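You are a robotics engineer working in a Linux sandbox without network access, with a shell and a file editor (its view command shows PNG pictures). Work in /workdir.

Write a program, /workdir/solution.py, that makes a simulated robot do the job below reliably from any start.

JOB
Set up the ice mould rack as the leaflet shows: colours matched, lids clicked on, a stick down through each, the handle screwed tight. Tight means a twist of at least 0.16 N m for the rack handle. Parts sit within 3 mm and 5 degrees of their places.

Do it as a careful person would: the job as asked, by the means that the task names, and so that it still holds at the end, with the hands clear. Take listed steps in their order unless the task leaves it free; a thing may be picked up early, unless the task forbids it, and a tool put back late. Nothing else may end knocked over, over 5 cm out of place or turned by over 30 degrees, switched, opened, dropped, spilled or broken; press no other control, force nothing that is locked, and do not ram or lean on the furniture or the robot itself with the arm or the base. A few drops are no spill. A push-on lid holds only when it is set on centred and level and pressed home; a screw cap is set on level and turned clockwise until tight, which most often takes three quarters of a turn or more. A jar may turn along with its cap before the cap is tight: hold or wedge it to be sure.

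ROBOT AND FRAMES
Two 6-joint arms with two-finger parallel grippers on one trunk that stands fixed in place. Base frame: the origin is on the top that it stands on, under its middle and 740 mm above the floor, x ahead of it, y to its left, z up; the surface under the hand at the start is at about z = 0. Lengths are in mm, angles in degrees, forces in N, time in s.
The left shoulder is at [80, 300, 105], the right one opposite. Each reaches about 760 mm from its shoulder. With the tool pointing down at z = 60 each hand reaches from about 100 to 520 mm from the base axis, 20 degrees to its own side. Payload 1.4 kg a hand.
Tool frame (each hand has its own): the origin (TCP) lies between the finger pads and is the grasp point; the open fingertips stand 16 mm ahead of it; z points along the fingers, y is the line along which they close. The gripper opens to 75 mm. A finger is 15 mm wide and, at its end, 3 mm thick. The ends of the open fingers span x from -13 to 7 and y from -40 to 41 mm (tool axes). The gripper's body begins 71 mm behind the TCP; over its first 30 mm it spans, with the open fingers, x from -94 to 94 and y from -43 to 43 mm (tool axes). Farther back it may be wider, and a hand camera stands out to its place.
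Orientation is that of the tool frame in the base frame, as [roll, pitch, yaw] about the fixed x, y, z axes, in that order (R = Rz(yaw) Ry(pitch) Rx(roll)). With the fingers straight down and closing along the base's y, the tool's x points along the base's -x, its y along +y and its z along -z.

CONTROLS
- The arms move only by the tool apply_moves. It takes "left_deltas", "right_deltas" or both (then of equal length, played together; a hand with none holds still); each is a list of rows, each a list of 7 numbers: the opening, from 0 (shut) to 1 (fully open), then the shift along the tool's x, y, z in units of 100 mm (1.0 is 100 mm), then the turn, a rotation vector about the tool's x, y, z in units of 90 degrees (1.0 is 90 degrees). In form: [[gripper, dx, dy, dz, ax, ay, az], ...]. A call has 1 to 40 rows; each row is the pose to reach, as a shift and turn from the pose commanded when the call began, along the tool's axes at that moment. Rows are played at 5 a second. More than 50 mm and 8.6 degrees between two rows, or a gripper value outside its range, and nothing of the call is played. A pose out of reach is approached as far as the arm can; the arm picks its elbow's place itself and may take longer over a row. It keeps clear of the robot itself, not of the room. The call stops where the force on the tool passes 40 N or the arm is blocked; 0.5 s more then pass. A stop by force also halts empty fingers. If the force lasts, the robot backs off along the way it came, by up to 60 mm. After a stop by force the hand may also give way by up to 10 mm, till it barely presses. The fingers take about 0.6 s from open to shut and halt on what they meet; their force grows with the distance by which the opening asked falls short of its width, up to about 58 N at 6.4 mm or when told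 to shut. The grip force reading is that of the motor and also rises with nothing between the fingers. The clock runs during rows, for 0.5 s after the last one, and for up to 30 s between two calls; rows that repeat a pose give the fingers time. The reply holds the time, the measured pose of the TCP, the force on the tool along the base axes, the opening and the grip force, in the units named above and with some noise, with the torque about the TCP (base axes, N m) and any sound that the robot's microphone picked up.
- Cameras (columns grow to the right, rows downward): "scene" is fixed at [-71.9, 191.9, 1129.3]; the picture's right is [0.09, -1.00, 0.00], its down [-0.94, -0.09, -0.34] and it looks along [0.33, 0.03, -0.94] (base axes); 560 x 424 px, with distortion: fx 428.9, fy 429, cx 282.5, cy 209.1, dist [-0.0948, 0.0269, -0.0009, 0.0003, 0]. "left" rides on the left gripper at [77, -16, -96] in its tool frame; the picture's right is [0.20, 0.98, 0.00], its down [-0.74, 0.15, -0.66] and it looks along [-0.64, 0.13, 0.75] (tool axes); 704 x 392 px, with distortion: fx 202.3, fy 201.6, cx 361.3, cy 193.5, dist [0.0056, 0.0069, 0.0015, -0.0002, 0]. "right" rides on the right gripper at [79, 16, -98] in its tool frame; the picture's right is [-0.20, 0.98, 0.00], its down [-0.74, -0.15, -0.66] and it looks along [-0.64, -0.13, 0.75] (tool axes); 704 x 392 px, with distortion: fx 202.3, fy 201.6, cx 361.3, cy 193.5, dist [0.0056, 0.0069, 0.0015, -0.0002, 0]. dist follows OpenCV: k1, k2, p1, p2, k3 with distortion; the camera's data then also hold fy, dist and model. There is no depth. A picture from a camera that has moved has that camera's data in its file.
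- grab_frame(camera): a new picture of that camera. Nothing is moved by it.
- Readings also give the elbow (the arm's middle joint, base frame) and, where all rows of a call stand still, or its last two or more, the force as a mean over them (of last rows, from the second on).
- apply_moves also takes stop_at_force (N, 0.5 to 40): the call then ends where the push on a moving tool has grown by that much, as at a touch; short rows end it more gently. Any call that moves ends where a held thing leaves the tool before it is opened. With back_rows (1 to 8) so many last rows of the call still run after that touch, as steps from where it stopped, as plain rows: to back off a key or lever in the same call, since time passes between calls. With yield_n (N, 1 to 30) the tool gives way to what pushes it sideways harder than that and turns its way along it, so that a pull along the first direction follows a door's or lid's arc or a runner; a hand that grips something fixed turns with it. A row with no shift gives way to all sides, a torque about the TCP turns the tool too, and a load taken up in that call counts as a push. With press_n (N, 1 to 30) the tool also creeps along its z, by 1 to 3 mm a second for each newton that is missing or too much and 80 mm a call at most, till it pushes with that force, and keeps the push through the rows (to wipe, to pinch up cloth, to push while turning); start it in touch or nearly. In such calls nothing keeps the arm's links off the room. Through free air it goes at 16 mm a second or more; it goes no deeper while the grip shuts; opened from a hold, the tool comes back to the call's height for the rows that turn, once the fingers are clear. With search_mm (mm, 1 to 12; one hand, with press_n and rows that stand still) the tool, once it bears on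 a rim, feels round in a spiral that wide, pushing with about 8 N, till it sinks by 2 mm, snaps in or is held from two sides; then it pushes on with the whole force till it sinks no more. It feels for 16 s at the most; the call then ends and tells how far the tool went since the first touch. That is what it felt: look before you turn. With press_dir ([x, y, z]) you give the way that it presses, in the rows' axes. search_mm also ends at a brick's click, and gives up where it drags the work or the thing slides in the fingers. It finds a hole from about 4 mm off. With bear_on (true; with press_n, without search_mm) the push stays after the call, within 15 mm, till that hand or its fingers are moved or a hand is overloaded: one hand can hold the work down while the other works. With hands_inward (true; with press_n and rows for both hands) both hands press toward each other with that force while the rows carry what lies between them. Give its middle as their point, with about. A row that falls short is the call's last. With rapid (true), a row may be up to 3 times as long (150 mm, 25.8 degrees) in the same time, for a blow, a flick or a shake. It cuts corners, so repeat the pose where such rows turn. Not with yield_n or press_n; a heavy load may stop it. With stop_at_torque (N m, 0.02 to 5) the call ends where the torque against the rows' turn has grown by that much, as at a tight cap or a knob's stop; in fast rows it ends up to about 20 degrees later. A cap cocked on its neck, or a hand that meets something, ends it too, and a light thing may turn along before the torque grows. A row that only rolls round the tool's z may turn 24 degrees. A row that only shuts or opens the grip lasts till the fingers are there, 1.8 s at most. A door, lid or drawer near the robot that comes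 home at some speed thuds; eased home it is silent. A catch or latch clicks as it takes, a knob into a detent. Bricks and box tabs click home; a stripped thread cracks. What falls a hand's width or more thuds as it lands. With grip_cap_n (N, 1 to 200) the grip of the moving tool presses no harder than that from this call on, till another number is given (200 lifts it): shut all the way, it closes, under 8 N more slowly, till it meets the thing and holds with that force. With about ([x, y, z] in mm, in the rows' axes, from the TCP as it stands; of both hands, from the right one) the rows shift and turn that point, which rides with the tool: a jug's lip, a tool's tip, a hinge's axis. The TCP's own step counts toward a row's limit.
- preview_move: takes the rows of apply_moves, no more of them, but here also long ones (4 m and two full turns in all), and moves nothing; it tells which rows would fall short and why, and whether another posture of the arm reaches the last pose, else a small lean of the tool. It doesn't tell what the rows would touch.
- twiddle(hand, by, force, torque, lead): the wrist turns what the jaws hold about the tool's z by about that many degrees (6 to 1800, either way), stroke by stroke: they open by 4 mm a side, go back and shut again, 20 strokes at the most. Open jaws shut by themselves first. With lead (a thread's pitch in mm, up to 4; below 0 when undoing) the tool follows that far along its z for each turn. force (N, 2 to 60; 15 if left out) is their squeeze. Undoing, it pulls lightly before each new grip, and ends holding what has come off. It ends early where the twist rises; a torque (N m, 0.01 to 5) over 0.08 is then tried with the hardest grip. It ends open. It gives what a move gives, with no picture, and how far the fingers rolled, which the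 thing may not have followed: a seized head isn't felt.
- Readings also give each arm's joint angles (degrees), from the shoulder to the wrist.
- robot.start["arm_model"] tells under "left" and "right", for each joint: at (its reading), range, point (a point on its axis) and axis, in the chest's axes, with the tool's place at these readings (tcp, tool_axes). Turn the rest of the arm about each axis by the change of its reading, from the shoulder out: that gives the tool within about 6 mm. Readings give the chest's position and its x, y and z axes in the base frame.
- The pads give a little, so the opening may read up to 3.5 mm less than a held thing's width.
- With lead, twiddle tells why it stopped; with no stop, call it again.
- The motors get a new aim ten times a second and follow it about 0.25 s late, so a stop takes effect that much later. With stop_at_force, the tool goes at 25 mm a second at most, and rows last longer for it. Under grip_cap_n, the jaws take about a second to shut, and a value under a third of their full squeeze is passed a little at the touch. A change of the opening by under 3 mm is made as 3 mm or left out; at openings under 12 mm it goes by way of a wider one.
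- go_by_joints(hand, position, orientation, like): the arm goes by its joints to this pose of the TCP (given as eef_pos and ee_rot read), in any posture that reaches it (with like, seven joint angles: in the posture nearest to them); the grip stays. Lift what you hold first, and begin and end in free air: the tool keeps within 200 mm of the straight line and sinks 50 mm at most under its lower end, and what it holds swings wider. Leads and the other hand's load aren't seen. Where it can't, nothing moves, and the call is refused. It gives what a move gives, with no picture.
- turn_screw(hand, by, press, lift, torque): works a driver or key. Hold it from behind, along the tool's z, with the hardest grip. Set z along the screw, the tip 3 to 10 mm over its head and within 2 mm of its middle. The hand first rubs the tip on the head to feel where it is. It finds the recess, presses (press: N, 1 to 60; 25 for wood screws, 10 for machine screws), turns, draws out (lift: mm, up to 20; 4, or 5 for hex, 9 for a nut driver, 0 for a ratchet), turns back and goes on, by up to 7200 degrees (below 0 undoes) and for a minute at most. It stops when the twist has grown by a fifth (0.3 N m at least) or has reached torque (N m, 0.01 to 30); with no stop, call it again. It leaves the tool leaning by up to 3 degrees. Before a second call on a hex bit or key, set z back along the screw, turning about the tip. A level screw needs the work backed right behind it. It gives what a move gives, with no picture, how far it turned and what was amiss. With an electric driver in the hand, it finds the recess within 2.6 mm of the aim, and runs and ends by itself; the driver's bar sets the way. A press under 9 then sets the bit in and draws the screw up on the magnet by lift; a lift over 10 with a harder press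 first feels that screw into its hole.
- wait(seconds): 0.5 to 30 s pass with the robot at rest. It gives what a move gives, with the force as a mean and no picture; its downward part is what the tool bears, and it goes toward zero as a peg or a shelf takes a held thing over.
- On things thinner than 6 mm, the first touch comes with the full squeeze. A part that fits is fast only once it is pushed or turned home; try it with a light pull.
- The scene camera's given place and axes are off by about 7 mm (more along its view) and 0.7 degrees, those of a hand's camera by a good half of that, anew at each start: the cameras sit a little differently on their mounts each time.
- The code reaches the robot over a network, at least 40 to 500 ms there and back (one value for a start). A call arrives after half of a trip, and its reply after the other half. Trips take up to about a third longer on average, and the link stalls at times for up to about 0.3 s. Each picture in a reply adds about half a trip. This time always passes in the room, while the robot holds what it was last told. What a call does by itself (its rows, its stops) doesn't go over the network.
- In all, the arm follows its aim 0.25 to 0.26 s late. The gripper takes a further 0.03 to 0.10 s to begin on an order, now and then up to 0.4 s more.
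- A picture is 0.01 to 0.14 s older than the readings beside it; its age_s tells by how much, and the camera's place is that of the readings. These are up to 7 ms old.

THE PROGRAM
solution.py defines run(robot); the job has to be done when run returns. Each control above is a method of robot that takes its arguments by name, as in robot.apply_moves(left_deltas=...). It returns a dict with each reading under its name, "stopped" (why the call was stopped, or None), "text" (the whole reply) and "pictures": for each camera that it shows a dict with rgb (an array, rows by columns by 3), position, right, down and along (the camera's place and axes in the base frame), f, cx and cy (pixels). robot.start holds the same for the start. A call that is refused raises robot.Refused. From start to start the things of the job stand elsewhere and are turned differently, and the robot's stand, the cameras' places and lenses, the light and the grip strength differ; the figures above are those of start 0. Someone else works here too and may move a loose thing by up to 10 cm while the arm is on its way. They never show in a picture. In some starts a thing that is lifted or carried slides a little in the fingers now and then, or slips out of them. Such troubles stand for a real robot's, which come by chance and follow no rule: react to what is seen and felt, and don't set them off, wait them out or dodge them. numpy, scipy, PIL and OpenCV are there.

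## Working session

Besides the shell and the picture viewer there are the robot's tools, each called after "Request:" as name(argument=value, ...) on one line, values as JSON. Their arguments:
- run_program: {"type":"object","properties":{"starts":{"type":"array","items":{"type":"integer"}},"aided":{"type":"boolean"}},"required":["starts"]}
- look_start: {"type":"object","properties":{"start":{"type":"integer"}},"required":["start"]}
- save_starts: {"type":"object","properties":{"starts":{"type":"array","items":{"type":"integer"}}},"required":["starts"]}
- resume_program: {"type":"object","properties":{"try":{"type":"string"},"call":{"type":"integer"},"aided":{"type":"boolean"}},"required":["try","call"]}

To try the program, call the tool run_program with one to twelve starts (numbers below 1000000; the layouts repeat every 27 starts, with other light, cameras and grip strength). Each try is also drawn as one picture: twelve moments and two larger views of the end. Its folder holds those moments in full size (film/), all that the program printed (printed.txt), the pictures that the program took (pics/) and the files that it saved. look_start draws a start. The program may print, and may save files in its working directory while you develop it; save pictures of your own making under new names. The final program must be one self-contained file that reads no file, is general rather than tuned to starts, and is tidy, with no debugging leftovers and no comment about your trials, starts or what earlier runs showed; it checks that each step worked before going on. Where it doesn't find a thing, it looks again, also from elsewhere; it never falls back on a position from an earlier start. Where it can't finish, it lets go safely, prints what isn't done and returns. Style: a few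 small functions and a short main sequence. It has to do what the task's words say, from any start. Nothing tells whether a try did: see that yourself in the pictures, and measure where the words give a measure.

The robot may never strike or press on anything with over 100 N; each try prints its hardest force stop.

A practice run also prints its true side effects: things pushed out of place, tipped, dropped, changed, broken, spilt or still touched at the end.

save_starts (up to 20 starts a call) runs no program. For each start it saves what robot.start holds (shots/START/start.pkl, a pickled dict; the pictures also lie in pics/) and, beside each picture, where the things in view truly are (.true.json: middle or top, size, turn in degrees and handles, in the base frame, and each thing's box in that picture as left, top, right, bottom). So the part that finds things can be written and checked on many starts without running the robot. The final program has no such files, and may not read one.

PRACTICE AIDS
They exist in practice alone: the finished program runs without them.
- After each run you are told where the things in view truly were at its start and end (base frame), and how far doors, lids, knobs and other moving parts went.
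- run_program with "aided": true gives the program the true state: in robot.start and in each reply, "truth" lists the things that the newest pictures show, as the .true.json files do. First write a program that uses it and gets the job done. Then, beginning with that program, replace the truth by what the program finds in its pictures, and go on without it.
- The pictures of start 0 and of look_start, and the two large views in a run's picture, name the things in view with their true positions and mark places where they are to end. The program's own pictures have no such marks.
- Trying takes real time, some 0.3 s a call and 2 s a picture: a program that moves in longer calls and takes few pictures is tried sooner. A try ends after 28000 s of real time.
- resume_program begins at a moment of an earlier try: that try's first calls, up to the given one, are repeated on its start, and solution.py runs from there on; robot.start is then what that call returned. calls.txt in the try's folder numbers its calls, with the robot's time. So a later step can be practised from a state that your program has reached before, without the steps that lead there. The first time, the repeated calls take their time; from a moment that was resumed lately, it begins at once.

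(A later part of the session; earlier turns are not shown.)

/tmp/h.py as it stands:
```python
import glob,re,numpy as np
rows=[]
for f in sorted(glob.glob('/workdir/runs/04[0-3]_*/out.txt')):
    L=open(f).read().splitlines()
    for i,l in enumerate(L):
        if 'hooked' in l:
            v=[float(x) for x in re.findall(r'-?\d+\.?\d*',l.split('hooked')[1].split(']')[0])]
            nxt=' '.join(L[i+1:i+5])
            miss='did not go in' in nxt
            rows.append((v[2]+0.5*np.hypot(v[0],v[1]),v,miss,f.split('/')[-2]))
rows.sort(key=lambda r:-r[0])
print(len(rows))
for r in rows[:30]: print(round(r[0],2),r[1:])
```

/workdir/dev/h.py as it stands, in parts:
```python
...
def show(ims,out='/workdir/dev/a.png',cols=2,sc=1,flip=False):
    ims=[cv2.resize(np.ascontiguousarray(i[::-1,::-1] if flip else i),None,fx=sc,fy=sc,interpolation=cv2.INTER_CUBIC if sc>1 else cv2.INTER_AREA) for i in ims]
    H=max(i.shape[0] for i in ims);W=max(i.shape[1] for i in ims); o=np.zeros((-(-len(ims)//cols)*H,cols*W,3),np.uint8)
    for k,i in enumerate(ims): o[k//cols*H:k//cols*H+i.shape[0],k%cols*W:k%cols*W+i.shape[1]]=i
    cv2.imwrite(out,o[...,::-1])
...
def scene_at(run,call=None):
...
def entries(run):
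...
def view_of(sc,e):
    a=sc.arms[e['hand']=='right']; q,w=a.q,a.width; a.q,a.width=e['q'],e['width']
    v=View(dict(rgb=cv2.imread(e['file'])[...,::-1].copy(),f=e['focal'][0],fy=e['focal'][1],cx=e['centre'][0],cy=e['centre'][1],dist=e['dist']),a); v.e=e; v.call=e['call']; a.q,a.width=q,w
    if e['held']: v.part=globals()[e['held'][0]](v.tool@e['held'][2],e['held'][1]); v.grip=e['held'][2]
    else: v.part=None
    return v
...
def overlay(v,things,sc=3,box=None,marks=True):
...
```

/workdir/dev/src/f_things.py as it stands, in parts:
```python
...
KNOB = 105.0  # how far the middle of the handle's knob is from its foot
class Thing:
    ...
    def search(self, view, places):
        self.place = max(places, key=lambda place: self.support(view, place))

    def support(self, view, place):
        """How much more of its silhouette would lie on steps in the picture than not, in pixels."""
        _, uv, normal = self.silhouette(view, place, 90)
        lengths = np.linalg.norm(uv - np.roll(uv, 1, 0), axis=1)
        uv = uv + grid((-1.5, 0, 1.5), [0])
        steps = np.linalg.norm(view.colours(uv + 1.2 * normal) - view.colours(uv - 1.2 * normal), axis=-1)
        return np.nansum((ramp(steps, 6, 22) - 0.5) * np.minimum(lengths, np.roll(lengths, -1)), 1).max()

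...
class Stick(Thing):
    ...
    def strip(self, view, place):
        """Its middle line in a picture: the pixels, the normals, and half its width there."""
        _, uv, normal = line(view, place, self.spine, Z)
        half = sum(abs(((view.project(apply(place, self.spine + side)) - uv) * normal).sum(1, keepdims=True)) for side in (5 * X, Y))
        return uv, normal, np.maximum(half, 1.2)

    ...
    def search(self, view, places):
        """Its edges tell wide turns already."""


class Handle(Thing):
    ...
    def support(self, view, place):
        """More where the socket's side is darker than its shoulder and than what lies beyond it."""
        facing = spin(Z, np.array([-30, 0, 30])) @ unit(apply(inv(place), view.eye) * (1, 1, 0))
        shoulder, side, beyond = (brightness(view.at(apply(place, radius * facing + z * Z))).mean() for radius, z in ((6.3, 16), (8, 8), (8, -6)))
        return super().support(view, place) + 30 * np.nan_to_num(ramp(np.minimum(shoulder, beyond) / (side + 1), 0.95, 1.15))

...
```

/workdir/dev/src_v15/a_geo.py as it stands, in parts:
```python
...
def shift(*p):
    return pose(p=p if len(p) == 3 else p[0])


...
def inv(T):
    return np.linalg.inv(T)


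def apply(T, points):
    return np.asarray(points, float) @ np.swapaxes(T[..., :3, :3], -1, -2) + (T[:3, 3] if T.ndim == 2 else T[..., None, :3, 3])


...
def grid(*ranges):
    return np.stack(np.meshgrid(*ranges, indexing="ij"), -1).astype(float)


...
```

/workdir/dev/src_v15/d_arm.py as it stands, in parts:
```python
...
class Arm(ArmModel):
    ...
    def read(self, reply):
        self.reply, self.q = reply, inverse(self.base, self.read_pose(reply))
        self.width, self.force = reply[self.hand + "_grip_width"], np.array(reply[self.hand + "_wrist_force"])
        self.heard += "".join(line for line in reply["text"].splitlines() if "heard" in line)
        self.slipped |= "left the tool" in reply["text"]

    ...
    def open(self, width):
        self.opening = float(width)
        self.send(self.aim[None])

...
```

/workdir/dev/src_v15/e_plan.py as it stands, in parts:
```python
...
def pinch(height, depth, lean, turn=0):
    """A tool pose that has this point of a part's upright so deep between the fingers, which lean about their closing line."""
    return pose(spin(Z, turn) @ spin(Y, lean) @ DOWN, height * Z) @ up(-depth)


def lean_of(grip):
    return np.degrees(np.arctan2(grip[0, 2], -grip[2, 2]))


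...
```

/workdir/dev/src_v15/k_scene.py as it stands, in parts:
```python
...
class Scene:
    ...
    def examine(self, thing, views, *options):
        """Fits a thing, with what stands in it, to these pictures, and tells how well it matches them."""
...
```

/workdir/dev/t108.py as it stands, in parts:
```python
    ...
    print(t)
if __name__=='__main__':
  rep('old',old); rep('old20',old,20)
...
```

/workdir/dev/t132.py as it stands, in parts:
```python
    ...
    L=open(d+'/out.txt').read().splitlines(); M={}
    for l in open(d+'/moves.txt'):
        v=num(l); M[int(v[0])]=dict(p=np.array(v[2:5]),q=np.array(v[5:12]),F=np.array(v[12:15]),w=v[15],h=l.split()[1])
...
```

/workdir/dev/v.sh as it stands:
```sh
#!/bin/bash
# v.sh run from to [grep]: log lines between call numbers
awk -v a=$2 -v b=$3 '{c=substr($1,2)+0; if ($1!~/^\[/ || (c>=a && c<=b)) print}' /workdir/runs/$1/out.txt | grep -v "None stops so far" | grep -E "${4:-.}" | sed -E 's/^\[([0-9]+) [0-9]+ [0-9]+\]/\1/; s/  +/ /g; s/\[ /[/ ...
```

```bash
cd /workdir/dev; cat h.py; cat x_dev.py; cat t133.py
```

```text
"""offline harness"""
import pickle,sys,glob,json,time,os
for f in sorted(glob.glob('/workdir/dev/src/[a-w]_*.py')): exec(compile(open(f).read(),f,'exec'))
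np.set_printoptions(precision=2,suppress=True,linewidth=200)
def read_pose(o,h):
    r,p,y=o[h+'_ee_rot']; return pose(spin(Z,y)@spin(Y,p)@spin(X,r),o[h+'_eef_pos'])
def load(run):
    d=pickle.load(open(f'/workdir/runs/{run}/log.pkl','rb')); st=d['start']; arms={}
    for h in ('left','right'):
        a=ArmModel([60,300 if h=='left' else -300,105],read_pose(st,h),inv(read_pose(st,h))@camera_pose(st['pictures'][h])); a.hand=h; a.casts=[]; a.wood=np.ones(1); arms[h]=a
    views=[]
    for e in d['log']:
        a=arms[e['cam']]; a.q=inverse(a.base,e['T']); a.width=e['grip']; v=View(e['pic'],a); v.tag=e['tag']; v.e=e; views.append(v)
    return st,arms,views
def show(ims,out='/workdir/dev/a.png',cols=2,sc=1,flip=False):
    ims=[cv2.resize(np.ascontiguousarray(i[::-1,::-1] if flip else i),None,fx=sc,fy=sc,interpolation=cv2.INTER_CUBIC if sc>1 else cv2.INTER_AREA) for i in ims]
    H=max(i.shape[0] for i in ims);W=max(i.shape[1] for i in ims); o=np.zeros((-(-len(ims)//cols)*H,cols*W,3),np.uint8)
    for k,i in enumerate(ims): o[k//cols*H:k//cols*H+i.shape[0],k%cols*W:k%cols*W+i.shape[1]]=i
    cv2.imwrite(out,o[...,::-1])
def big(v,sc): return cv2.resize(v.pixels[...,:3].copy(),None,fx=sc,fy=sc,interpolation=cv2.INTER_CUBIC)
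def dots(im,uv,c=(255,255,0),sc=1,r=0):
    for p in np.reshape(uv,(-1,2)):
        if np.isfinite(p).all() and abs(p).max()<5000: cv2.circle(im,tuple(np.int32(np.round((p+.5)*sc-.5)).tolist()),r,c,-1)
RUNS7=[f'007_start{s}' for s in (1,2,3,6,8,11,14,15,16,17,21,24)]
def truth(s):
    out={}
    for f in glob.glob(f'/workdir/shots/{s}/pics/*.true.json'):
        for t in json.load(open(f))['things']: out[(t['name'],tuple(t['centre']))]=t
    return list(out.values())
def loaded(run):
    st,arms,V=load(run); E,rack=pickle.load(open(f'/workdir/runs/{run}/cal.pkl','rb'))
    for h,a in arms.items(): a.errors=E[h]
    for v in V: v.place()
    return st,arms,V,rack
def state(run):
    d=pickle.load(open(f'/workdir/runs/{run}/state.pkl','rb')); arms={}
    for h in ('left','right'):
        a=Arm.__new__(Arm); a.held=None; a.__dict__.update(d['arms'][h]); arms[h]=a
    files=[f for f in sorted(glob.glob(f'/workdir/runs/{run}/pics/*.png'),key=lambda f:int(os.path.basename(f).split('_')[0])) if 'scene' not in f and not os.path.basename(f).startswith('000')]
    files=files[len(files)-len(d['views']):]; V=[]
    for e,f in zip(d['views'],files):
        a=arms[e['hand']]; assert e['hand'] in f; q,w=a.q,a.width; a.q,a.width=e['q'],e['width']
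        v=View(dict(rgb=cv2.imread(f)[...,::-1].copy(),f=e['focal'][0],fy=e['focal'][1],cx=e['centre'][0],cy=e['centre'][1],dist=e['dist']),a); v.e=e; v.call=e['call']; V.append(v); a.q,a.width=q,w
    return d,arms,V
def log(*a): pass
def truths(*a): return ''
import copy as _copy
def scene_at(run,call=None):
    cps=sorted(int(os.path.basename(f)[2:-4]) for f in glob.glob(f'/workdir/runs/{run}/cp*.pkl')); c=cps[-1] if call is None else max([cps[0]]+[k for k in cps if k<=call])
    class Loader(pickle.Unpickler):
        def persistent_load(s,k): return None if k=='robot' else globals()[k]
    sc=Loader(open(f'/workdir/runs/{run}/cp{c}.pkl','rb')).load(); tb=sc.table
    tb.points=tb.CORNER+tb.CELL*grid(*map(range,(*tb.SIZE,tb.LEVELS))); tb.forget(Obstacles(MAST))
    [sc.__dict__.setdefault(k, 0) for k in ('sweeps', 'drawn', 'daring')]
    for t in sc.things: t.__dict__.setdefault('looks', 0); t.__dict__.setdefault('misses', 0)
    for a in sc.arms: a.__dict__.setdefault('squeeze', 20); a.__dict__.setdefault('slipped', False); a.__dict__.setdefault('casts', [])
    if run in RECAL:
        for a in sc.arms: a.errors=RECAL[run][a.hand].copy()
    return sc
RECAL=pickle.load(open('/workdir/dev/recal.pkl','rb'))
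def calls_of(run,pat):
    return [int(l[1:].split()[0]) for l in open(f'/workdir/runs/{run}/out.txt') if l.startswith('[') and pat in l]
def before(run,call):
    sc=scene_at(run,call-1); return sc,view_of(sc,[e for e in entries(run) if e['call']<=call][-1])
def entries(run):
    out=[]
    with open(f'/workdir/runs/{run}/views.pkl','rb') as f:
        while True:
            try: out.append(pickle.load(f))
            except EOFError: break
    files=[f for f in sorted(glob.glob(f'/workdir/runs/{run}/pics/*.png'),key=lambda f:int(os.path.basename(f).split('_')[0])) if 'scene' not in f and not os.path.basename(f).startswith('000')]
    files=files[len(files)-len(out):]
    for e,f in zip(out,files): assert e['hand'] in f; e['file']=f
    return out
def view_of(sc,e):
    a=sc.arms[e['hand']=='right']; q,w=a.q,a.width; a.q,a.width=e['q'],e['width']
    v=View(dict(rgb=cv2.imread(e['file'])[...,::-1].copy(),f=e['focal'][0],fy=e['focal'][1],cx=e['centre'][0],cy=e['centre'][1],dist=e['dist']),a); v.e=e; v.call=e['call']; a.q,a.width=q,w
    if e['held']: v.part=globals()[e['held'][0]](v.tool@e['held'][2],e['held'][1]); v.grip=e['held'][2]
    else: v.part=None
    return v
def views_at(run,*calls):
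    sc=scene_at(run,calls[0]); return sc,[view_of(sc,e) for e in entries(run) if e['call'] in calls]
def overlay(v,things,sc=3,box=None,marks=True):
    im=big(v,sc)
    for t in things:
        for m,step in t.edges(v,t.place,3):
            if not len(m): continue
            hid=t.hidden(v,apply(t.place,m[:,:3])); dots(im,v.project(apply(t.place,m[~hid,:3])),(0,255,255),sc,1)
            if marks: dots(im,m[(step>9)&~hid,3:5],(255,0,0),sc,1)
    if box is not None:
        c=np.nan_to_num(v.project(box[0]),nan=200); w,h=box[1:]; x=int(np.clip(c[0]-w/2,0,704-w)); y=int(np.clip(c[1]-h/2,0,392-h)); im=im[y*sc:(y+h)*sc,x*sc:(x+w)*sc]
    return im


# ---- development hooks
import pickle, time, os, traceback, io
OUT = open('out.txt', 'w')
np.set_printoptions(precision=1, suppress=True, linewidth=220)
MOVES = open('moves.txt', 'w'); VIEWS = []; TRUTH = [None]
CALLS = [0]; T0 = time.time(); CLOCK = [0]
def log(*a): print(f'[{CALLS[0]} {CLOCK[0]:.0f} {time.process_time():.0f}]', *[f'{x:.2f}' if isinstance(x, (float, np.floating)) else x for x in a], file=OUT, flush=True)
class Spy:
    def __init__(s, robot): s.robot = robot; s.start = robot.start; s.Refused = robot.Refused
    def __getattr__(s, name):
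        f = getattr(s.robot, name)
        def call(**kw):
            o = f(**kw); CALLS[0] += 1; CLOCK[0] = o.get('clock', CLOCK[0])
            if name == 'apply_moves':
                h = 'left' if 'left_deltas' in kw else 'right'
                print(CALLS[0], h[0], len(kw[h + '_deltas']), np.array(o[h + '_eef_pos']), 'q', np.array(o[h + '_joint angles']), 'F', np.array(o[h + '_wrist_force']), 'w', o[h + '_grip_width'], file=MOVES, flush=True)
            if 'truth' in o: TRUTH[0] = o['truth']
            extra = [l for l in o['text'].split('\n') if l and not l.startswith(('left_', 'right_', 'clock', 'chest')) and 'joints allow' not in l and 'stops so far' not in l]
            if name != 'grab_frame' and 'every row' not in o['text'] and (extra or o.get('stopped')): log('   >>', name, o.get('stopped'), ' | '.join(extra)[:400])
            return o
        return call
_look = Arm.look
def look(self):
    v = _look(self); v.call = CALLS[0]
    e = dict(hand=self.hand, call=CALLS[0], q=v.q, width=v.width, focal=v.focal, centre=v.centre, dist=v.dist, errors=self.errors.copy(),
             held=None if self.held is None else (type(self.held).__name__, self.held.colour, self.grip.copy()))
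    with open('views.pkl', 'ab') as f: pickle.dump(e, f)
    return v
Arm.look = look
CLASSES = dict(Arm=Arm, Scene=Scene, Table=Table, Mould=Mould, Lid=Lid, Stick=Stick, Handle=Handle, Rack=Rack, Holder=Holder, Obstacles=Obstacles)
class Saver(pickle.Pickler):
    def persistent_id(s, o):
        if isinstance(o, Spy): return 'robot'
        if isinstance(o, type) and o.__name__ in CLASSES: return o.__name__
def truths(point, within=30):
    T = TRUTH[0]
    if T is None: return ''
    T = T['things'] if isinstance(T, dict) else T
    return ' | '.join(f"{t['name'].split()[-1]} {t['centre']} y{t.get('yaw')} t{t.get('tilt')}" for t in T if 'centre' in t and np.hypot(*(np.array(t['centre'][:2]) - point[:2])) < within).replace('.0', '')
def checkpoint(scene):
    if scene.table is None: return
    for t in scene.things: t.others = None
    tb = scene.table; keep = tb.points, tb.field, [a.reply for a in scene.arms], [a.wood for a in scene.arms]; tb.points = tb.field = None
    for a in scene.arms: a.reply = None; a.wood = a.wood[-2000:]
    with open(f'cp{CALLS[0]}.pkl', 'wb') as f: Saver(f, 2).dump(scene)
    tb.points, tb.field = keep[:2]
    for a, r, w in zip(scene.arms, *keep[2:]): a.reply = r; a.wood = w
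def restore(robot, run, call):
    class Loader(pickle.Unpickler):
        def persistent_load(s, k): return robot if k == 'robot' else CLASSES[k]
    scene = Loader(open(f'/workdir/runs/{run}/cp{call}.pkl', 'rb')).load(); tb = scene.table
    tb.points = tb.CORNER + tb.CELL * grid(*map(range, (*tb.SIZE, tb.LEVELS))); tb.forget(Obstacles(MAST)); CALLS[0] = call
    [scene.__dict__.setdefault(k, 0) for k in ('sweeps', 'drawn', 'daring')]
    for t in scene.things: t.__dict__.setdefault('looks', 0); t.__dict__.setdefault('misses', 0)
    for a in scene.arms: a.__dict__.setdefault('squeeze', 20); a.__dict__.setdefault('slipped', False); a.__dict__.setdefault('casts', [])
    recal = pickle.load(open('/workdir/dev/recal.pkl', 'rb'))
    if run in recal:
        for a in scene.arms: a.errors = recal[run][a.hand].copy()
    if robot:
        for a in scene.arms: a.read(robot.start)
    return scene
def brief(scene):
    for a in scene.workers: log(a.hand, a.errors)
    log('rack', scene.rack.place[:2, 3], heading(scene.rack.place[:3, 0]), 'holder', scene.holder.place[:2, 3], heading(scene.holder.place[:3, 0]))
    log(' | '.join(f'{p} {p.middle.round().astype(int)} t{p.tilt:.0f} {p.score:.2f}' for p in scene.loose((Mould, Lid, Handle))))
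def trouble_text():
    import sys
    e = sys.exc_info()[1]
    return str(e) if isinstance(e, Trouble) else 'CRASH ' + traceback.format_exc()
import glob,re,numpy as np,sys
num=lambda s:[float(x) for x in re.findall(r'-?\d+\.?\d*',s)]
rows=[]
for d in sorted(glob.glob('/workdir/runs/04[1-4]_*')):
    L=open(d+'/out.txt').read().splitlines()
    idx=[i for i,l in enumerate(L) if 'hover stick' in l]
    for i in idx:
        j=i+1; ih=[]; miss=0; other=[]
        while j<len(L) and 'choose' not in L[j]:
            if 'in hand' in L[j]: ih.append(num(L[j].split('in hand')[1]))
            if 'did not go in' in L[j]: miss+=1
            elif 'TROUBLE' in L[j] or 'slides' in L[j] or 'thud' in L[j]: other.append(L[j].split(']',1)[1][:30])
            j+=1
        if len(ih)>1: rows.append((d[-3:],int(L[i][1:].split()[0]),L[i-1].split()[-3:],ih[0][4],ih[1][4],round(ih[0][4]+ih[1][4],1),miss,other[:3]))
print(len(rows)); a=np.array([r[3:7] for r in rows]); print('sd',a.std(0),'mean',a.mean(0),'first-try',(a[:,3]==0).mean())
for r in rows:
    if abs(r[3])>3 or abs(r[5])>3 or r[6] or r[7]: print(*r)
```

```bash
cd /workdir/dev; cp -r src src_v15b; cat > t140.py <<'E'
from h import *
import re,sys
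from multiprocessing import Pool
num=lambda s:[float(x) for x in re.findall(r'-?\d+\.?\d*',s)]
def one(d):
    run=os.path.basename(d); L=open(d+'/out.txt').read().splitlines(); M={int(l.split()[0]):l for l in open(d+'/moves.txt')}
    out=[]
    for i,l in enumerate(L):
        if '] found' not in l: continue
        call=int(l[1:].split()[0]); st=[x for x in L[:i] if '] stands' in x][-1]; level=num(st.split('stands')[1])[2]
        later=[x.split(']',1)[1] for x in L[i:] if 'on stud' in x or 'found' in x or 'LOST' in x][1:4]
        sc=scene_at(run,call); e=[e for e in entries(run) if e['call']==call][0]; view=view_of(sc,e); arm=sc.arms[e['hand']=='right']
        part=view.part; knob=apply(view.grip,KNOB*Z)
        p0,p1=[np.array(num(M[c].split('q')[0].split('[')[1])) for c in (call-2,call-1)]
        standing=shift(p0-p1)@view.tool
        x, lean = grid(range(-9, 10, 3), range(-90, 10)).reshape(-1, 2).T
        places = standing @ shift(np.outer(x, X) + knob) @ inv(pinch(KNOB, 0, lean))
        s=f'{run[-7:]} {call} lev {level:5.1f}'
        sc.things=[t for t in sc.things if not isinstance(t,Handle)]
        for table in (0,level):
            sink = places[:, 2, 3] - 7 * np.hypot(places[:, 0, 2], places[:, 1, 2])-table
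            part.search(view, view.tool @ inv(standing) @ (shift(np.outer(-sink, Z)) @ places)[abs(sink) < 16])
            sup=part.support(view,part.place)
            score=sc.examine(part, [view], part.slip, (5, 3, 2, 2), view.tool); g=inv(view.tool)@part.place
            k=apply(g,105*Z)
            s+=f' | sup {sup:4.0f} sc {score:.2f} lean {lean_of(g):5.1f} knob {k[0]:4.1f} {k[2]:4.1f} foot {g[0,3]:5.1f} {g[2,3]:5.1f}'
        out.append(s+'  '+' '.join(x.replace('on stud','').strip()[:5] for x in later))
    return out
if __name__=='__main__':
    with Pool(8) as p:
        for o in p.map(one,sorted(glob.glob('/workdir/runs/04[1-4]_*'))):
            for s in o: print(s)
E
nproc; time python3 t140.py
```

```text
2multiprocessing.pool.RemoteTraceback: 
"""
Traceback (most recent call last):
  File "/workdir/dev/t140.py", line 6, in one
    run=os.path.basename(d); L=open(d+'/out.txt').read().splitlines(); M={int(l.split()[0]):l for l in open(d+'/moves.txt')}
                                                                                                       ~~~~^^^^^^^^^^^^^^^^
FileNotFoundError: [Errno 2] No such file or directory: '/workdir/runs/041_start156/moves.txt'
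"""

The above exception was the direct cause of the following exception:

Traceback (most recent call last):
  File "/workdir/dev/t140.py", line 31, in <module>
    for o in p.map(one,sorted(glob.glob('/workdir/runs/04[1-4]_*'))):
             ~~~~~^^^^^^^^^^^^^^^^^^^^^^^^^^^^^^^^^^^^^^^^^^^^^^^^^^
FileNotFoundError: [Errno 2] No such file or directory: '/workdir/runs/041_start156/moves.txt'

real	0m14.463s
user	0m27.948s
sys	0m0.335s
```

```bash
cd /workdir/dev; cat t132.py; python3 t132.py | tail -20
```

```text
import glob,re,numpy as np,sys
num=lambda s:[float(x) for x in re.findall(r'-?\d+\.?\d*',s)]
rows=[]
for d in sorted(glob.glob('/workdir/runs/04[34]_*')):
    L=open(d+'/out.txt').read().splitlines(); M={}
    for l in open(d+'/moves.txt'):
        v=num(l); M[int(v[0])]=dict(p=np.array(v[2:5]),q=np.array(v[5:12]),F=np.array(v[12:15]),w=v[15],h=l.split()[1])
    for i,l in enumerate(L):
        if 'hover stick' in l and 'shut' in L[i+1]:
            c=int(L[i+1][1:].split()[0]); ch=L[i-1].split()
            hv=num(l.split('stick')[1]); sh=num(L[i+1].split('shut')[1])
            if c+1 not in M: continue
            a,b=M[c],M[c+1]; base=np.array([60,300 if a['h']=='l' else -300])
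            rows.append((b['p'][2]-a['p'][2]-sh[4],d[-3:],c,a['h'],ch[-2],np.hypot(*(a['p'][:2]-base)).round(),hv[:2],hv[3],sh[2:5],(b['p']-a['p']).round(1),b['F'],b['w']-a['w']))
np.set_printoptions(precision=1,suppress=True)
rows.sort(key=lambda r:r[0]+2*r[8][2])
print(len(rows))
for r in rows[:22]+rows[60:66]: print(f'{r[0]+2*r[8][2]:.1f}',*r[1:-1],round(r[-1],1))
32.3 197 522 l 21 403.0 [-1.1, 1.5] 1.4 [-2.4, -1.1, -2.0] [-1.6 -1.2 34.3] [ 1.4 -1.1  0.2] 0.0
32.4 195 578 r 13 335.0 [4.0, -1.9] 1.4 [-0.1, -0.0, -1.2] [-0.4  1.7 33.6] [-2.3 -0.2 -2.2] 0.0
32.4 203 677 r 13 342.0 [-1.7, -3.7] -1.5 [0.2, -0.2, -1.6] [ 1.  -0.7 34. ] [ 0.6 -0.2 -2.2] 0.0
32.5 195 512 r 17 341.0 [-0.2, -0.0] 0.4 [0.4, 0.3, -0.8] [ 0.6  1.1 33.3] [ 0.  -0.1 -1.4] 0.0
32.5 192 505 l 13 494.0 [-0.0, 1.2] 2.6 [-2.5, -1.9, -5.9] [-1.6 -1.1 38.4] [-3.9  1.9 -2.1] 0.0
32.7 200 607 r 13 331.0 [-1.0, -1.6] 0.1 [0.8, 0.0, -0.5] [ 0.4 -1.4 33.2] [ 0.3 -0.3 -1.6] 0.0
32.7 192 654 r 9 371.0 [-6.5, -1.3] -0.5 [-0.2, 1.2, 0.9] [-2.1  0.1 31.8] [-0.7 -0.2 -1.9] 0.0
32.7 192 687 r 57 334.0 [3.2, 3.5] -0.1 [-0.3, 1.2, -0.3] [-0.4  1.4 33. ] [-1.  -0.5 -1. ] 0.0
32.7 196 507 r 13 346.0 [-5.3, 2.2] -1.3 [-0.0, 0.1, -2.6] [-1.8 -2.  35.3] [-0.5 -0.3 -0.9] 0.0
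32.7 203 548 r 17 337.0 [-2.9, -3.9] -2.7 [-0.1, -0.7, -0.1] [-0.1 -1.4 32.8] [-0.5  1.4 -1.9] 0.0
32.8 183 470 l 17 400.0 [-0.8, 1.3] -0.1 [-0.7, -0.5, -1.0] [-1.  -0.3 33.8] [-4.2  3.1 -2.2] 0.0
32.8 201 615 r 13 375.0 [-4.1, -0.1] 0.7 [-0.6, 1.2, -1.1] [-2.3  0.9 33.9] [ 0.  -0.4 -1.8] 0.0
32.9 202 571 l 59 468.0 [0.6, 2.1] 0.1 [-1.3, -0.8, -1.8] [ 0.  -1.2 34.7] [-1.9  3.8 -2.6] 0.0
32.9 203 648 r 13 353.0 [-6.1, -2.5] 0.2 [0.0, -0.2, -1.7] [ 0.3 -1.8 34.6] [ 0.4  1.1 -1.6] 0.0
35.0 200 470 l 21 394.0 [-0.2, 0.6] 1.1 [-0.3, 0.2, -1.6] [-0.7 -0.5 36.6] [-2.1  4.  -1.9] 0.0
35.1 182 554 l 21 399.0 [0.4, 2.1] 2.2 [-0.4, -2.2, -0.6] [-0.7 -1.2 35.7] [-2.1  1.8 -0.6] 0.0
35.1 188 467 l 21 401.0 [1.4, 2.5] 2.0 [-0.9, -1.8, -1.3] [-2.3  0.6 36.4] [-4.1  3.5 -1.1] 0.0
35.1 191 537 l 20 406.0 [0.8, -1.9] -0.6 [1.0, -0.2, -2.4] [ 1.  -0.3 37.5] [ 1.8 -0.7  0.2] 0.0
35.1 199 494 l 9 485.0 [1.9, -1.8] -0.5 [-2.2, -0.1, -0.2] [-1.5 -2.4 35.3] [-4.   3.2 -1.4] 0.0
35.1 202 536 r 9 388.0 [-6.2, -1.0] -1.8 [-1.4, -0.7, 0.3] [-0.7  1.4 34.8] [-2.3 -1.9 -2.3] 0.0
```

```bash
cd /workdir/dev; python3 t132.py | head -8; sed -i "s/M={int(l.split()\[0\]):l for l in open(d+'\/moves.txt')}/M={int(l.split()[0]):l for l in open(d+'\/moves.txt')} if os.path.exists(d+'\/moves.txt') else None/; s/standing=shift(p0-p1)@view.tool/standing=shift(dp)@view.tool/; s/p0,p1=\[np.array(num(M\[c\].split('q')\[0\].split('\[')\[1\])) for c in (call-2,call-1)\]/dp=np.subtract(*[num(M[c].split('q')[0].split('[')[1]) for c in (call-2,call-1)]) if M else -23*Z/; s/Pool(8)/Pool(2)/" t140.py; time python3 t140.py
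```

```text
142
23.6 202 606 l 9 494.0 [2.0, 0.4] 2.2 [-1.4, -2.8, -1.1] [-0.5  1.7 24.7] [-5.1  3.  -4.5] 0.2
31.1 198 479 l 17 398.0 [1.4, 0.8] 0.0 [-0.5, -0.4, -2.1] [-0.4  0.2 33.2] [-1.2  1.5  0. ] 0.0
31.6 183 499 l 16 423.0 [0.6, -0.7] 1.0 [0.1, -0.7, -1.8] [-0.3  1.  33.4] [-3.   1.7 -1.5] 0.0
31.8 180 437 l 17 402.0 [0.7, 0.1] 0.0 [0.2, 0.2, -2.4] [ 1.4  1.2 34.2] [-1.5  0.4 -0.9] 0.0
31.9 195 482 r 12 343.0 [5.2, -1.6] 1.3 [-0.2, 0.7, -2.1] [ 0.  -0.2 34. ] [ 1.2  0.4 -0.9] 0.0
32.0 189 488 l 16 395.0 [-0.9, 0.6] -1.3 [0.4, 0.7, -1.2] [ 1.3  1.8 33.2] [ 1.  -0.1 -0.7] 0.0
32.2 201 650 r 13 345.0 [-3.0, -2.5] -2.2 [-0.1, -0.4, -1.6] [-0.1 -1.1 33.8] [-2.5  0.2 -1.5] 0.0
tart156 721 lev   4.2 | sup  182 sc 0.96 lean -27.0 knob  1.1  2.6 foot  48.8  96.2 | sup  176 sc 0.95 lean -26.7 knob  1.7  1.9 foot  48.8  95.7  53.41
tart157 670 lev  -3.1 | sup  141 sc 0.95 lean -22.4 knob  1.4  2.4 foot  41.4  99.4 | sup  165 sc 0.95 lean -22.5 knob  1.3  2.4 foot  41.4  99.5  51.58
tart158 653 lev   4.6 | sup  178 sc 0.97 lean -26.6 knob  1.3  1.1 foot  48.4  94.9 | sup  131 sc 0.97 lean -26.4 knob  1.7  0.6 foot  48.4  94.6  53.35
tart159 663 lev   5.0 | sup  167 sc 0.88 lean -22.6 knob  2.7  7.9 foot  43.2 104.8 | sup  118 sc 0.88 lean -22.5 knob  3.0  7.5 foot  43.2 104.5  52.51
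tart160 680 lev  -0.7 | sup  162 sc 0.84 lean -23.0 knob -0.2  2.2 foot  40.8  98.8 | sup  164 sc 0.84 lean -23.2 knob -0.5  2.5 foot  40.8  99.0  53.03
tart161 731 lev   1.5 | sup  188 sc 0.94 lean -36.1 knob  1.2  0.7 foot  63.1  85.5 | sup  187 sc 0.94 lean -36.1 knob  1.2  0.6 foot  63.0  85.4  53.83
tart162 722 lev   3.0 | sup  171 sc 0.98 lean -24.7 knob  2.1  4.1 foot  46.1  99.4 | sup  173 sc 0.98 lean -24.6 knob  2.3  3.8 foot  46.1  99.2  53.17
tart163 866 lev   4.2 | sup  173 sc 0.94 lean -26.7 knob  1.4  3.4 foot  48.6  97.2 | sup  174 sc 0.94 lean -26.5 knob  1.7  3.0 foot  48.6  96.9  53.00
tart164 688 lev   0.9 | sup  155 sc 0.96 lean -26.8 knob  1.3  2.4 foot  48.7  96.0 | sup  131 sc 0.96 lean -26.8 knob  1.3  2.3 foot  48.7  96.0  52.80
tart168 686 lev  -1.6 | sup  167 sc 0.72 lean -27.2 knob  2.4  2.6 foot  50.3  96.0 | sup  179 sc 0.68 lean -27.3 knob  2.1  3.1 foot  50.3  96.3  53.11
tart169 718 lev  -0.6 | sup  156 sc 0.83 lean -26.2 knob  1.7  2.8 foot  48.1  97.0 | sup  157 sc 0.82 lean -26.3 knob  1.5  3.0 foot  48.1  97.1  53.13
tart171 768 lev   1.5 | sup  142 sc 0.85 lean -24.8 knob  1.8  3.4 foot  45.9  98.6 | sup  140 sc 0.86 lean -24.7 knob  2.0  3.1 foot  45.9  98.5  52.96
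tart172 677 lev   1.8 | sup  155 sc 0.90 lean -26.7 knob  2.0  1.8 foot  49.1  95.6 | sup  156 sc 0.90 lean -26.6 knob  2.2  1.5 foot  49.1  95.4  52.29
tart173 811 lev   4.6 | sup  166 sc 0.97 lean -25.8 knob  1.8 -0.9 foot  47.6  93.6 | sup  130 sc 0.97 lean -25.6 knob  2.2 -1.4 foot  47.6  93.3  53.58
tart174 716 lev  -0.4 | sup  157 sc 0.92 lean -25.2 knob  2.1  2.1 foot  46.8  97.1 | sup  166 sc 0.92 lean -25.2 knob  2.1  2.1 foot  46.8  97.1  52.23
tart175 738 lev  -1.3 | sup  182 sc 0.95 lean -26.2 knob  3.6  3.0 foot  49.9  97.2 | sup  183 sc 0.95 lean -26.2 knob  3.6  3.0 foot  49.9  97.2  52.91
tart177 706 lev   5.3 | sup  174 sc 0.98 lean -27.1 knob  1.5  4.4 foot  49.3  97.9 | sup  122 sc 0.98 lean -27.0 knob  1.7  4.1 foot  49.3  97.7  52.78
tart178 714 lev   3.6 | sup  180 sc 0.71 lean -26.9 knob  2.1  2.7 foot  49.6  96.3 | sup  179 sc 0.71 lean -26.7 knob  2.4  2.3 foot  49.6  96.0  53.11
tart179 724 lev   3.5 | sup  183 sc 0.97 lean -26.9 knob  2.5  3.6 foot  50.1  97.2 | sup  147 sc 0.98 lean -26.8 knob  2.7  3.4 foot  50.1  97.1  52.27
tart180 690 lev  -2.5 | sup  157 sc 0.95 lean -24.9 knob  1.3  0.7 foot  45.5  96.0 | sup  171 sc 0.95 lean -24.9 knob  1.3  0.7 foot  45.5  96.0  52.81
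tart181 668 lev   0.4 | sup  144 sc 0.91 lean -22.2 knob  8.4 -8.1 foot  48.1  89.1 | sup  142 sc 0.91 lean -22.3 knob  8.3 -8.0 foot  48.1  89.2  53.28
tart182 761 lev   6.4 | sup  169 sc 0.97 lean -23.9 knob  1.5  1.5 foot  44.1  97.5 | sup  109 sc 0.97 lean -23.7 knob  1.9  1.0 foot  44.2  97.1  53.31
tart183 700 lev   5.7 | sup  182 sc 0.99 lean -27.3 knob  2.1  2.8 foot  50.2  96.1 | sup  118 sc 0.99 lean -27.1 knob  2.4  2.3 foot  50.2  95.8  53.94
tart184 659 lev   1.6 | sup  168 sc 0.96 lean -22.1 knob  2.5  4.3 foot  42.0 101.6 | sup  127 sc 0.95 lean -22.1 knob  2.5  4.3 foot  42.0 101.6  52.37
tart185 668 lev   4.8 | sup  176 sc 0.93 lean -26.5 knob  2.6  1.4 foot  49.5  95.3 | sup  122 sc 0.93 lean -26.4 knob  2.8  1.0 foot  49.5  95.1  52.99
tart186 711 lev   9.0 | sup  184 sc 0.97 lean -28.5 knob  2.7  1.5 foot  52.8  93.9 | sup  114 sc 0.97 lean -28.3 knob  3.0  1.1 foot  52.8  93.6  53.01
tart187 743 lev  -1.8 | sup  131 sc 0.97 lean -25.9 knob  0.4  1.3 foot  46.2  95.8 | sup  145 sc 0.96 lean -25.9 knob  0.4  1.4 foot  46.2  95.9  52.79
tart188 715 lev   2.1 | sup  154 sc 0.92 lean -25.2 knob  0.5  1.3 foot  45.3  96.3 | sup  117 sc 0.91 lean -25.2 knob  0.6  1.3 foot  45.3  96.3  53.20
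tart189 712 lev  -2.2 | sup  173 sc 0.96 lean -25.2 knob  0.5 -0.1 foot  45.2  94.9 | sup  175 sc 0.95 lean -25.2 knob  0.5 -0.0 foot  45.2  95.0  53.13
tart190 702 lev   5.1 | sup  169 sc 0.97 lean -26.7 knob  0.9  4.3 foot  48.0  98.1 | sup  138 sc 0.97 lean -26.4 knob  1.3  3.8 foot  48.0  97.8  53.12
tart191 706 lev  -1.0 | sup  139 sc 0.57 lean -26.8 knob  2.2  2.6 foot  49.6  96.3 | sup  145 sc 0.56 lean -26.8 knob  2.2  2.6 foot  49.6  96.3  53.18
tart194 724 lev   2.8 | sup  176 sc 0.96 lean -27.3 knob  1.5  2.3 foot  49.7  95.6 | sup  150 sc 0.96 lean -27.2 knob  1.8  2.0 foot  49.7  95.5  53.01
tart195 707 lev  -2.8 | sup  114 sc 0.87 lean -27.8 knob  1.5  2.0 foot  50.5  94.9 | sup  143 sc 0.88 lean -27.6 knob  1.8  1.7 foot  50.5  94.7  53.22
tart196 731 lev  -1.2 | sup  139 sc 0.90 lean -26.4 knob  0.9  1.2 foot  47.6  95.3 | sup  170 sc 0.88 lean -26.5 knob  0.8  1.4 foot  47.6  95.4  52.82
tart197 751 lev   6.8 | sup  183 sc 0.96 lean -26.6 knob  2.1  1.9 foot  49.1  95.8 | sup  134 sc 0.95 lean -26.3 knob  2.5  1.3 foot  49.1  95.4  53.27
tart198 714 lev   3.3 | sup  174 sc 0.94 lean -25.8 knob  2.4  3.2 foot  48.1  97.8 | sup  129 sc 0.94 lean -25.7 knob  2.5  3.1 foot  48.1  97.6  53.86
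tart199 724 lev   3.1 | sup  174 sc 0.85 lean -25.3 knob  2.7  4.0 foot  47.6  98.9 | sup  139 sc 0.85 lean -25.3 knob  2.8  3.9 foot  47.6  98.8  52.43
tart200 691 lev  13.8 | sup  147 sc 0.68 lean -32.9 knob  4.1 13.3 foot  61.2 101.4 | sup  150 sc 0.77 lean -34.2 knob  3.6 -4.8 foot  62.7  82.0  51.61 LOST 
tart201 754 lev  -0.7 | sup  138 sc 0.93 lean -26.7 knob  1.5  2.0 foot  48.6  95.9 | sup  142 sc 0.93 lean -26.7 knob  1.4  2.1 foot  48.6  95.9  52.83
tart203 743 lev  -2.8 | sup  116 sc 0.91 lean -27.2 knob  2.2  2.9 foot  50.2  96.3 | sup  155 sc 0.91 lean -27.2 knob  2.2  2.9 foot  50.1  96.4  53.29
real	0m28.289s
user	0m50.532s
sys	0m0.324s
```

```bash
cd /workdir/dev; cat > t141.py <<'E'
from h import *
import re,sys
num=lambda s:[float(x) for x in re.findall(r'-?\d+\.?\d*',s)]
ims=[]
for run,call in (('044_start200',691),('043_start181',668),('041_start159',663)):
    d='/workdir/runs/'+run
    sc=scene_at(run,call); e=[e for e in entries(run) if e['call']==call][0]; view=view_of(sc,e)
    part=view.part; knob=apply(view.grip,KNOB*Z); print(run,'prior knob',knob,lean_of(view.grip))
    standing=shift(-23*Z)@view.tool
    x, lean = grid(range(-9, 10, 3), range(-90, 10)).reshape(-1, 2).T
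    places = standing @ shift(np.outer(x, X) + knob) @ inv(pinch(KNOB, 0, lean))
    sc.things=[t for t in sc.things if not isinstance(t,Handle)]
    for table in (-6,-3,0,3,6,9,12,15):
        sink = places[:, 2, 3] - 7 * np.hypot(places[:, 0, 2], places[:, 1, 2])-table
        part.search(view, view.tool @ inv(standing) @ (shift(np.outer(-sink, Z)) @ places)[abs(sink) < 16])
        sup=part.support(view,part.place)
        score=sc.examine(part, [view], part.slip, (5, 3, 2, 2), view.tool); g=inv(view.tool)@part.place
        k=apply(g,105*Z)
        print(f' {table} sup {sup:4.0f} sc {score:.2f} lean {lean_of(g):5.1f} knob {k[0]:4.1f} {k[2]:4.1f} foot {g[0,3]:5.1f} {g[2,3]:5.1f}')
        if table in (0,6,12): ims.append(overlay(view,[part],3,(apply(part.place,60*Z),150,200),False))
show(ims[:6],cols=3)
E
python3 t141.py; W=150 ./v.sh 044_start200 665 720 | cut -c1-130
```

```text
044_start200 prior knob [-0.23  0.    9.22] -69.86924384139033
 -6 sup  113 sc 0.68 lean -34.1 knob  2.4 15.4 foot  61.2 102.4
 -3 sup  160 sc 0.69 lean -34.3 knob  2.1 15.4 foot  61.4 102.1
 0 sup  148 sc 0.89 lean -34.1 knob  3.3  2.3 foot  62.1  89.3
 3 sup  161 sc 0.90 lean -33.9 knob  3.6  2.0 foot  62.1  89.1
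 6 sup  193 sc 0.91 lean -33.7 knob  3.8  1.6 foot  62.1  88.9
 9 sup  170 sc 0.90 lean -33.6 knob  4.0  1.4 foot  62.1  88.8
 12 sup  155 sc 0.92 lean -33.7 knob  3.8  1.6 foot  62.1  88.9
 15 sup  125 sc 0.77 lean -35.5 knob  2.0 -3.6 foot  62.9  81.9
043_start181 prior knob [-0.09  0.    8.11] -70.06354577993679
 -6 sup  143 sc 0.79 lean -25.0 knob  2.6  4.5 foot  47.0  99.6
 -3 sup  146 sc 0.88 lean -22.7 knob  7.7 -7.3 foot  48.1  89.6
 0 sup  146 sc 0.91 lean -22.3 knob  8.3 -8.0 foot  48.1  89.2
 3 sup  138 sc 0.91 lean -22.3 knob  8.3 -8.0 foot  48.2  89.1
 6 sup  132 sc 0.83 lean -26.0 knob  2.7 -3.6 foot  48.6  90.8
 9 sup  105 sc 0.77 lean -32.6 knob -6.2  3.6 foot  50.3  92.1
 12 sup   79 sc 0.63 lean -38.9 knob -14.4 -1.7 foot  51.5  80.0
 15 sup   41 sc 0.61 lean -39.2 knob -14.7 -1.5 foot  51.6  79.8
041_start159 prior knob [-3.14  0.    8.98] -58.67900694212339
 -6 sup  125 sc 0.87 lean -23.0 knob  2.1  8.8 foot  43.1 105.4
 -3 sup  163 sc 0.85 lean -22.9 knob  2.3  8.5 foot  43.1 105.2
 0 sup  167 sc 0.88 lean -22.6 knob  2.7  7.9 foot  43.2 104.8
 3 sup  166 sc 0.88 lean -22.5 knob  3.0  7.5 foot  43.2 104.5
 6 sup   99 sc 0.88 lean -22.5 knob  2.9  7.5 foot  43.2 104.5
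 9 sup   89 sc 0.88 lean -22.5 knob  3.0  7.4 foot  43.2 104.4
 12 sup   81 sc 0.66 lean -23.1 knob  2.9  2.9 foot  44.1  99.5
 15 sup   75 sc 0.51 lean -32.4 knob -9.2 -7.0 foot  47.0  81.6
665 PLACED stick 1 [-0.1 -0. -0. 0. -0.1 0. ] 1.00 
665 choose handle [-16.1 543.9 16. ] 85.00 left 1 6
668 check handle [-10.3 547.1 20.3] 84.29 0.58
668 choose handle [-8.9 548.3 16.2] 85.04 left 1 6
670 hover handle [-0.6 0.6 -0.1 -0.1 0.2 0. ] 0.54
673 shut 29.80 31 [-0.2 -1.2 1.2 0.2 -0.1 -0.2] [-0.5 0.6 2.3]
674 swing -69.87 [30. 750. 0.] 69.87 [96.9 1.3 134.8 -27. -7.7 0.4] 23.69
678 touch down handle [30. 750. 0.] [15. -0.7 -0.5 0. 2.6 -0.2] [0.9 -0.8 4. ]
680 stands [28.8 759. 13.8] [-0.5 1.4 5.9]
681 swung [0.4 -3. -1.7] [0.6 -2.6 6.2] 30.00
682 swung [-0. -1.5 -3.2] [-0.4 -1.2 6.5] 30.00
683 swung [0.2 -2.5 -4.6] [-1.1 -1.7 6.7] 30.00
684 swung [0.5 -1.2 -6.1] [0.8 -1.5 6.6] 30.00
685 swung [0.7 -1.7 -7.4] [-0.4 -0.7 6.3] 30.00
686 swung [1. -2.3 -8.5] [-0.2 -2.9 5.7] 30.20
687 swung [1.1 -1.2 -10. ] [-0.5 -2.7 5.3] 30.20
688 swung [1.1 0.8 -10.5] [-0.9 -2.6 4.8] 30.20
691 found -32.00 [5.8 -0. 9.2]
691 fitted -33.04 [3.9 0.9 13.5] [61.2 3. 101.5]
693 rack [-0.2 -0.1 0. -0. 0. -0. ] 0.81
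693 in hand [-3.2 0.2 1.4 0.5 2. -0.4] 0.65
693 deliver handle 6 [-26.1 -38.4 122.8 59.9 -6.2 4.3]
695 rack near [0. 0.6 0. 0. -0. 0. ] 0.83
695 in hand [0.5 0. -0.7 -0.1 -0.3 0.1] 0.68
695 truly [239.5 237.7 180.7] 
699 fed 68.00 [-0.3 0.9 67.9] [1.3 0.3 1.9]
700 fed 63.00 [-0. 0.9 63.1] [1.4 -0.3 1.6]
701 fed 58.00 [0.8 -0.1 58.1] [0.8 -0.2 1.4]
702 fed 53.00 [0.5 -0.3 53.3] [1. -0.7 1.3]
703 fed 48.00 [0.7 -0.9 51.8] [0.6 0.3 4.6]
704 fed 43.00 [5.2 -3.5 51.6] [-1.2 0.8 7.1]
704 on stud 51.61 
704 strokes 52 122
710 turn 64 0.04 0.28 [-0.1 -2.5 -1.5] [-1.8 -2. 5.4] 30.20
714 TROUBLE the handle has not stayed on the stud
715 LOST handle [237.9 196.3 168.2] 0.00
```

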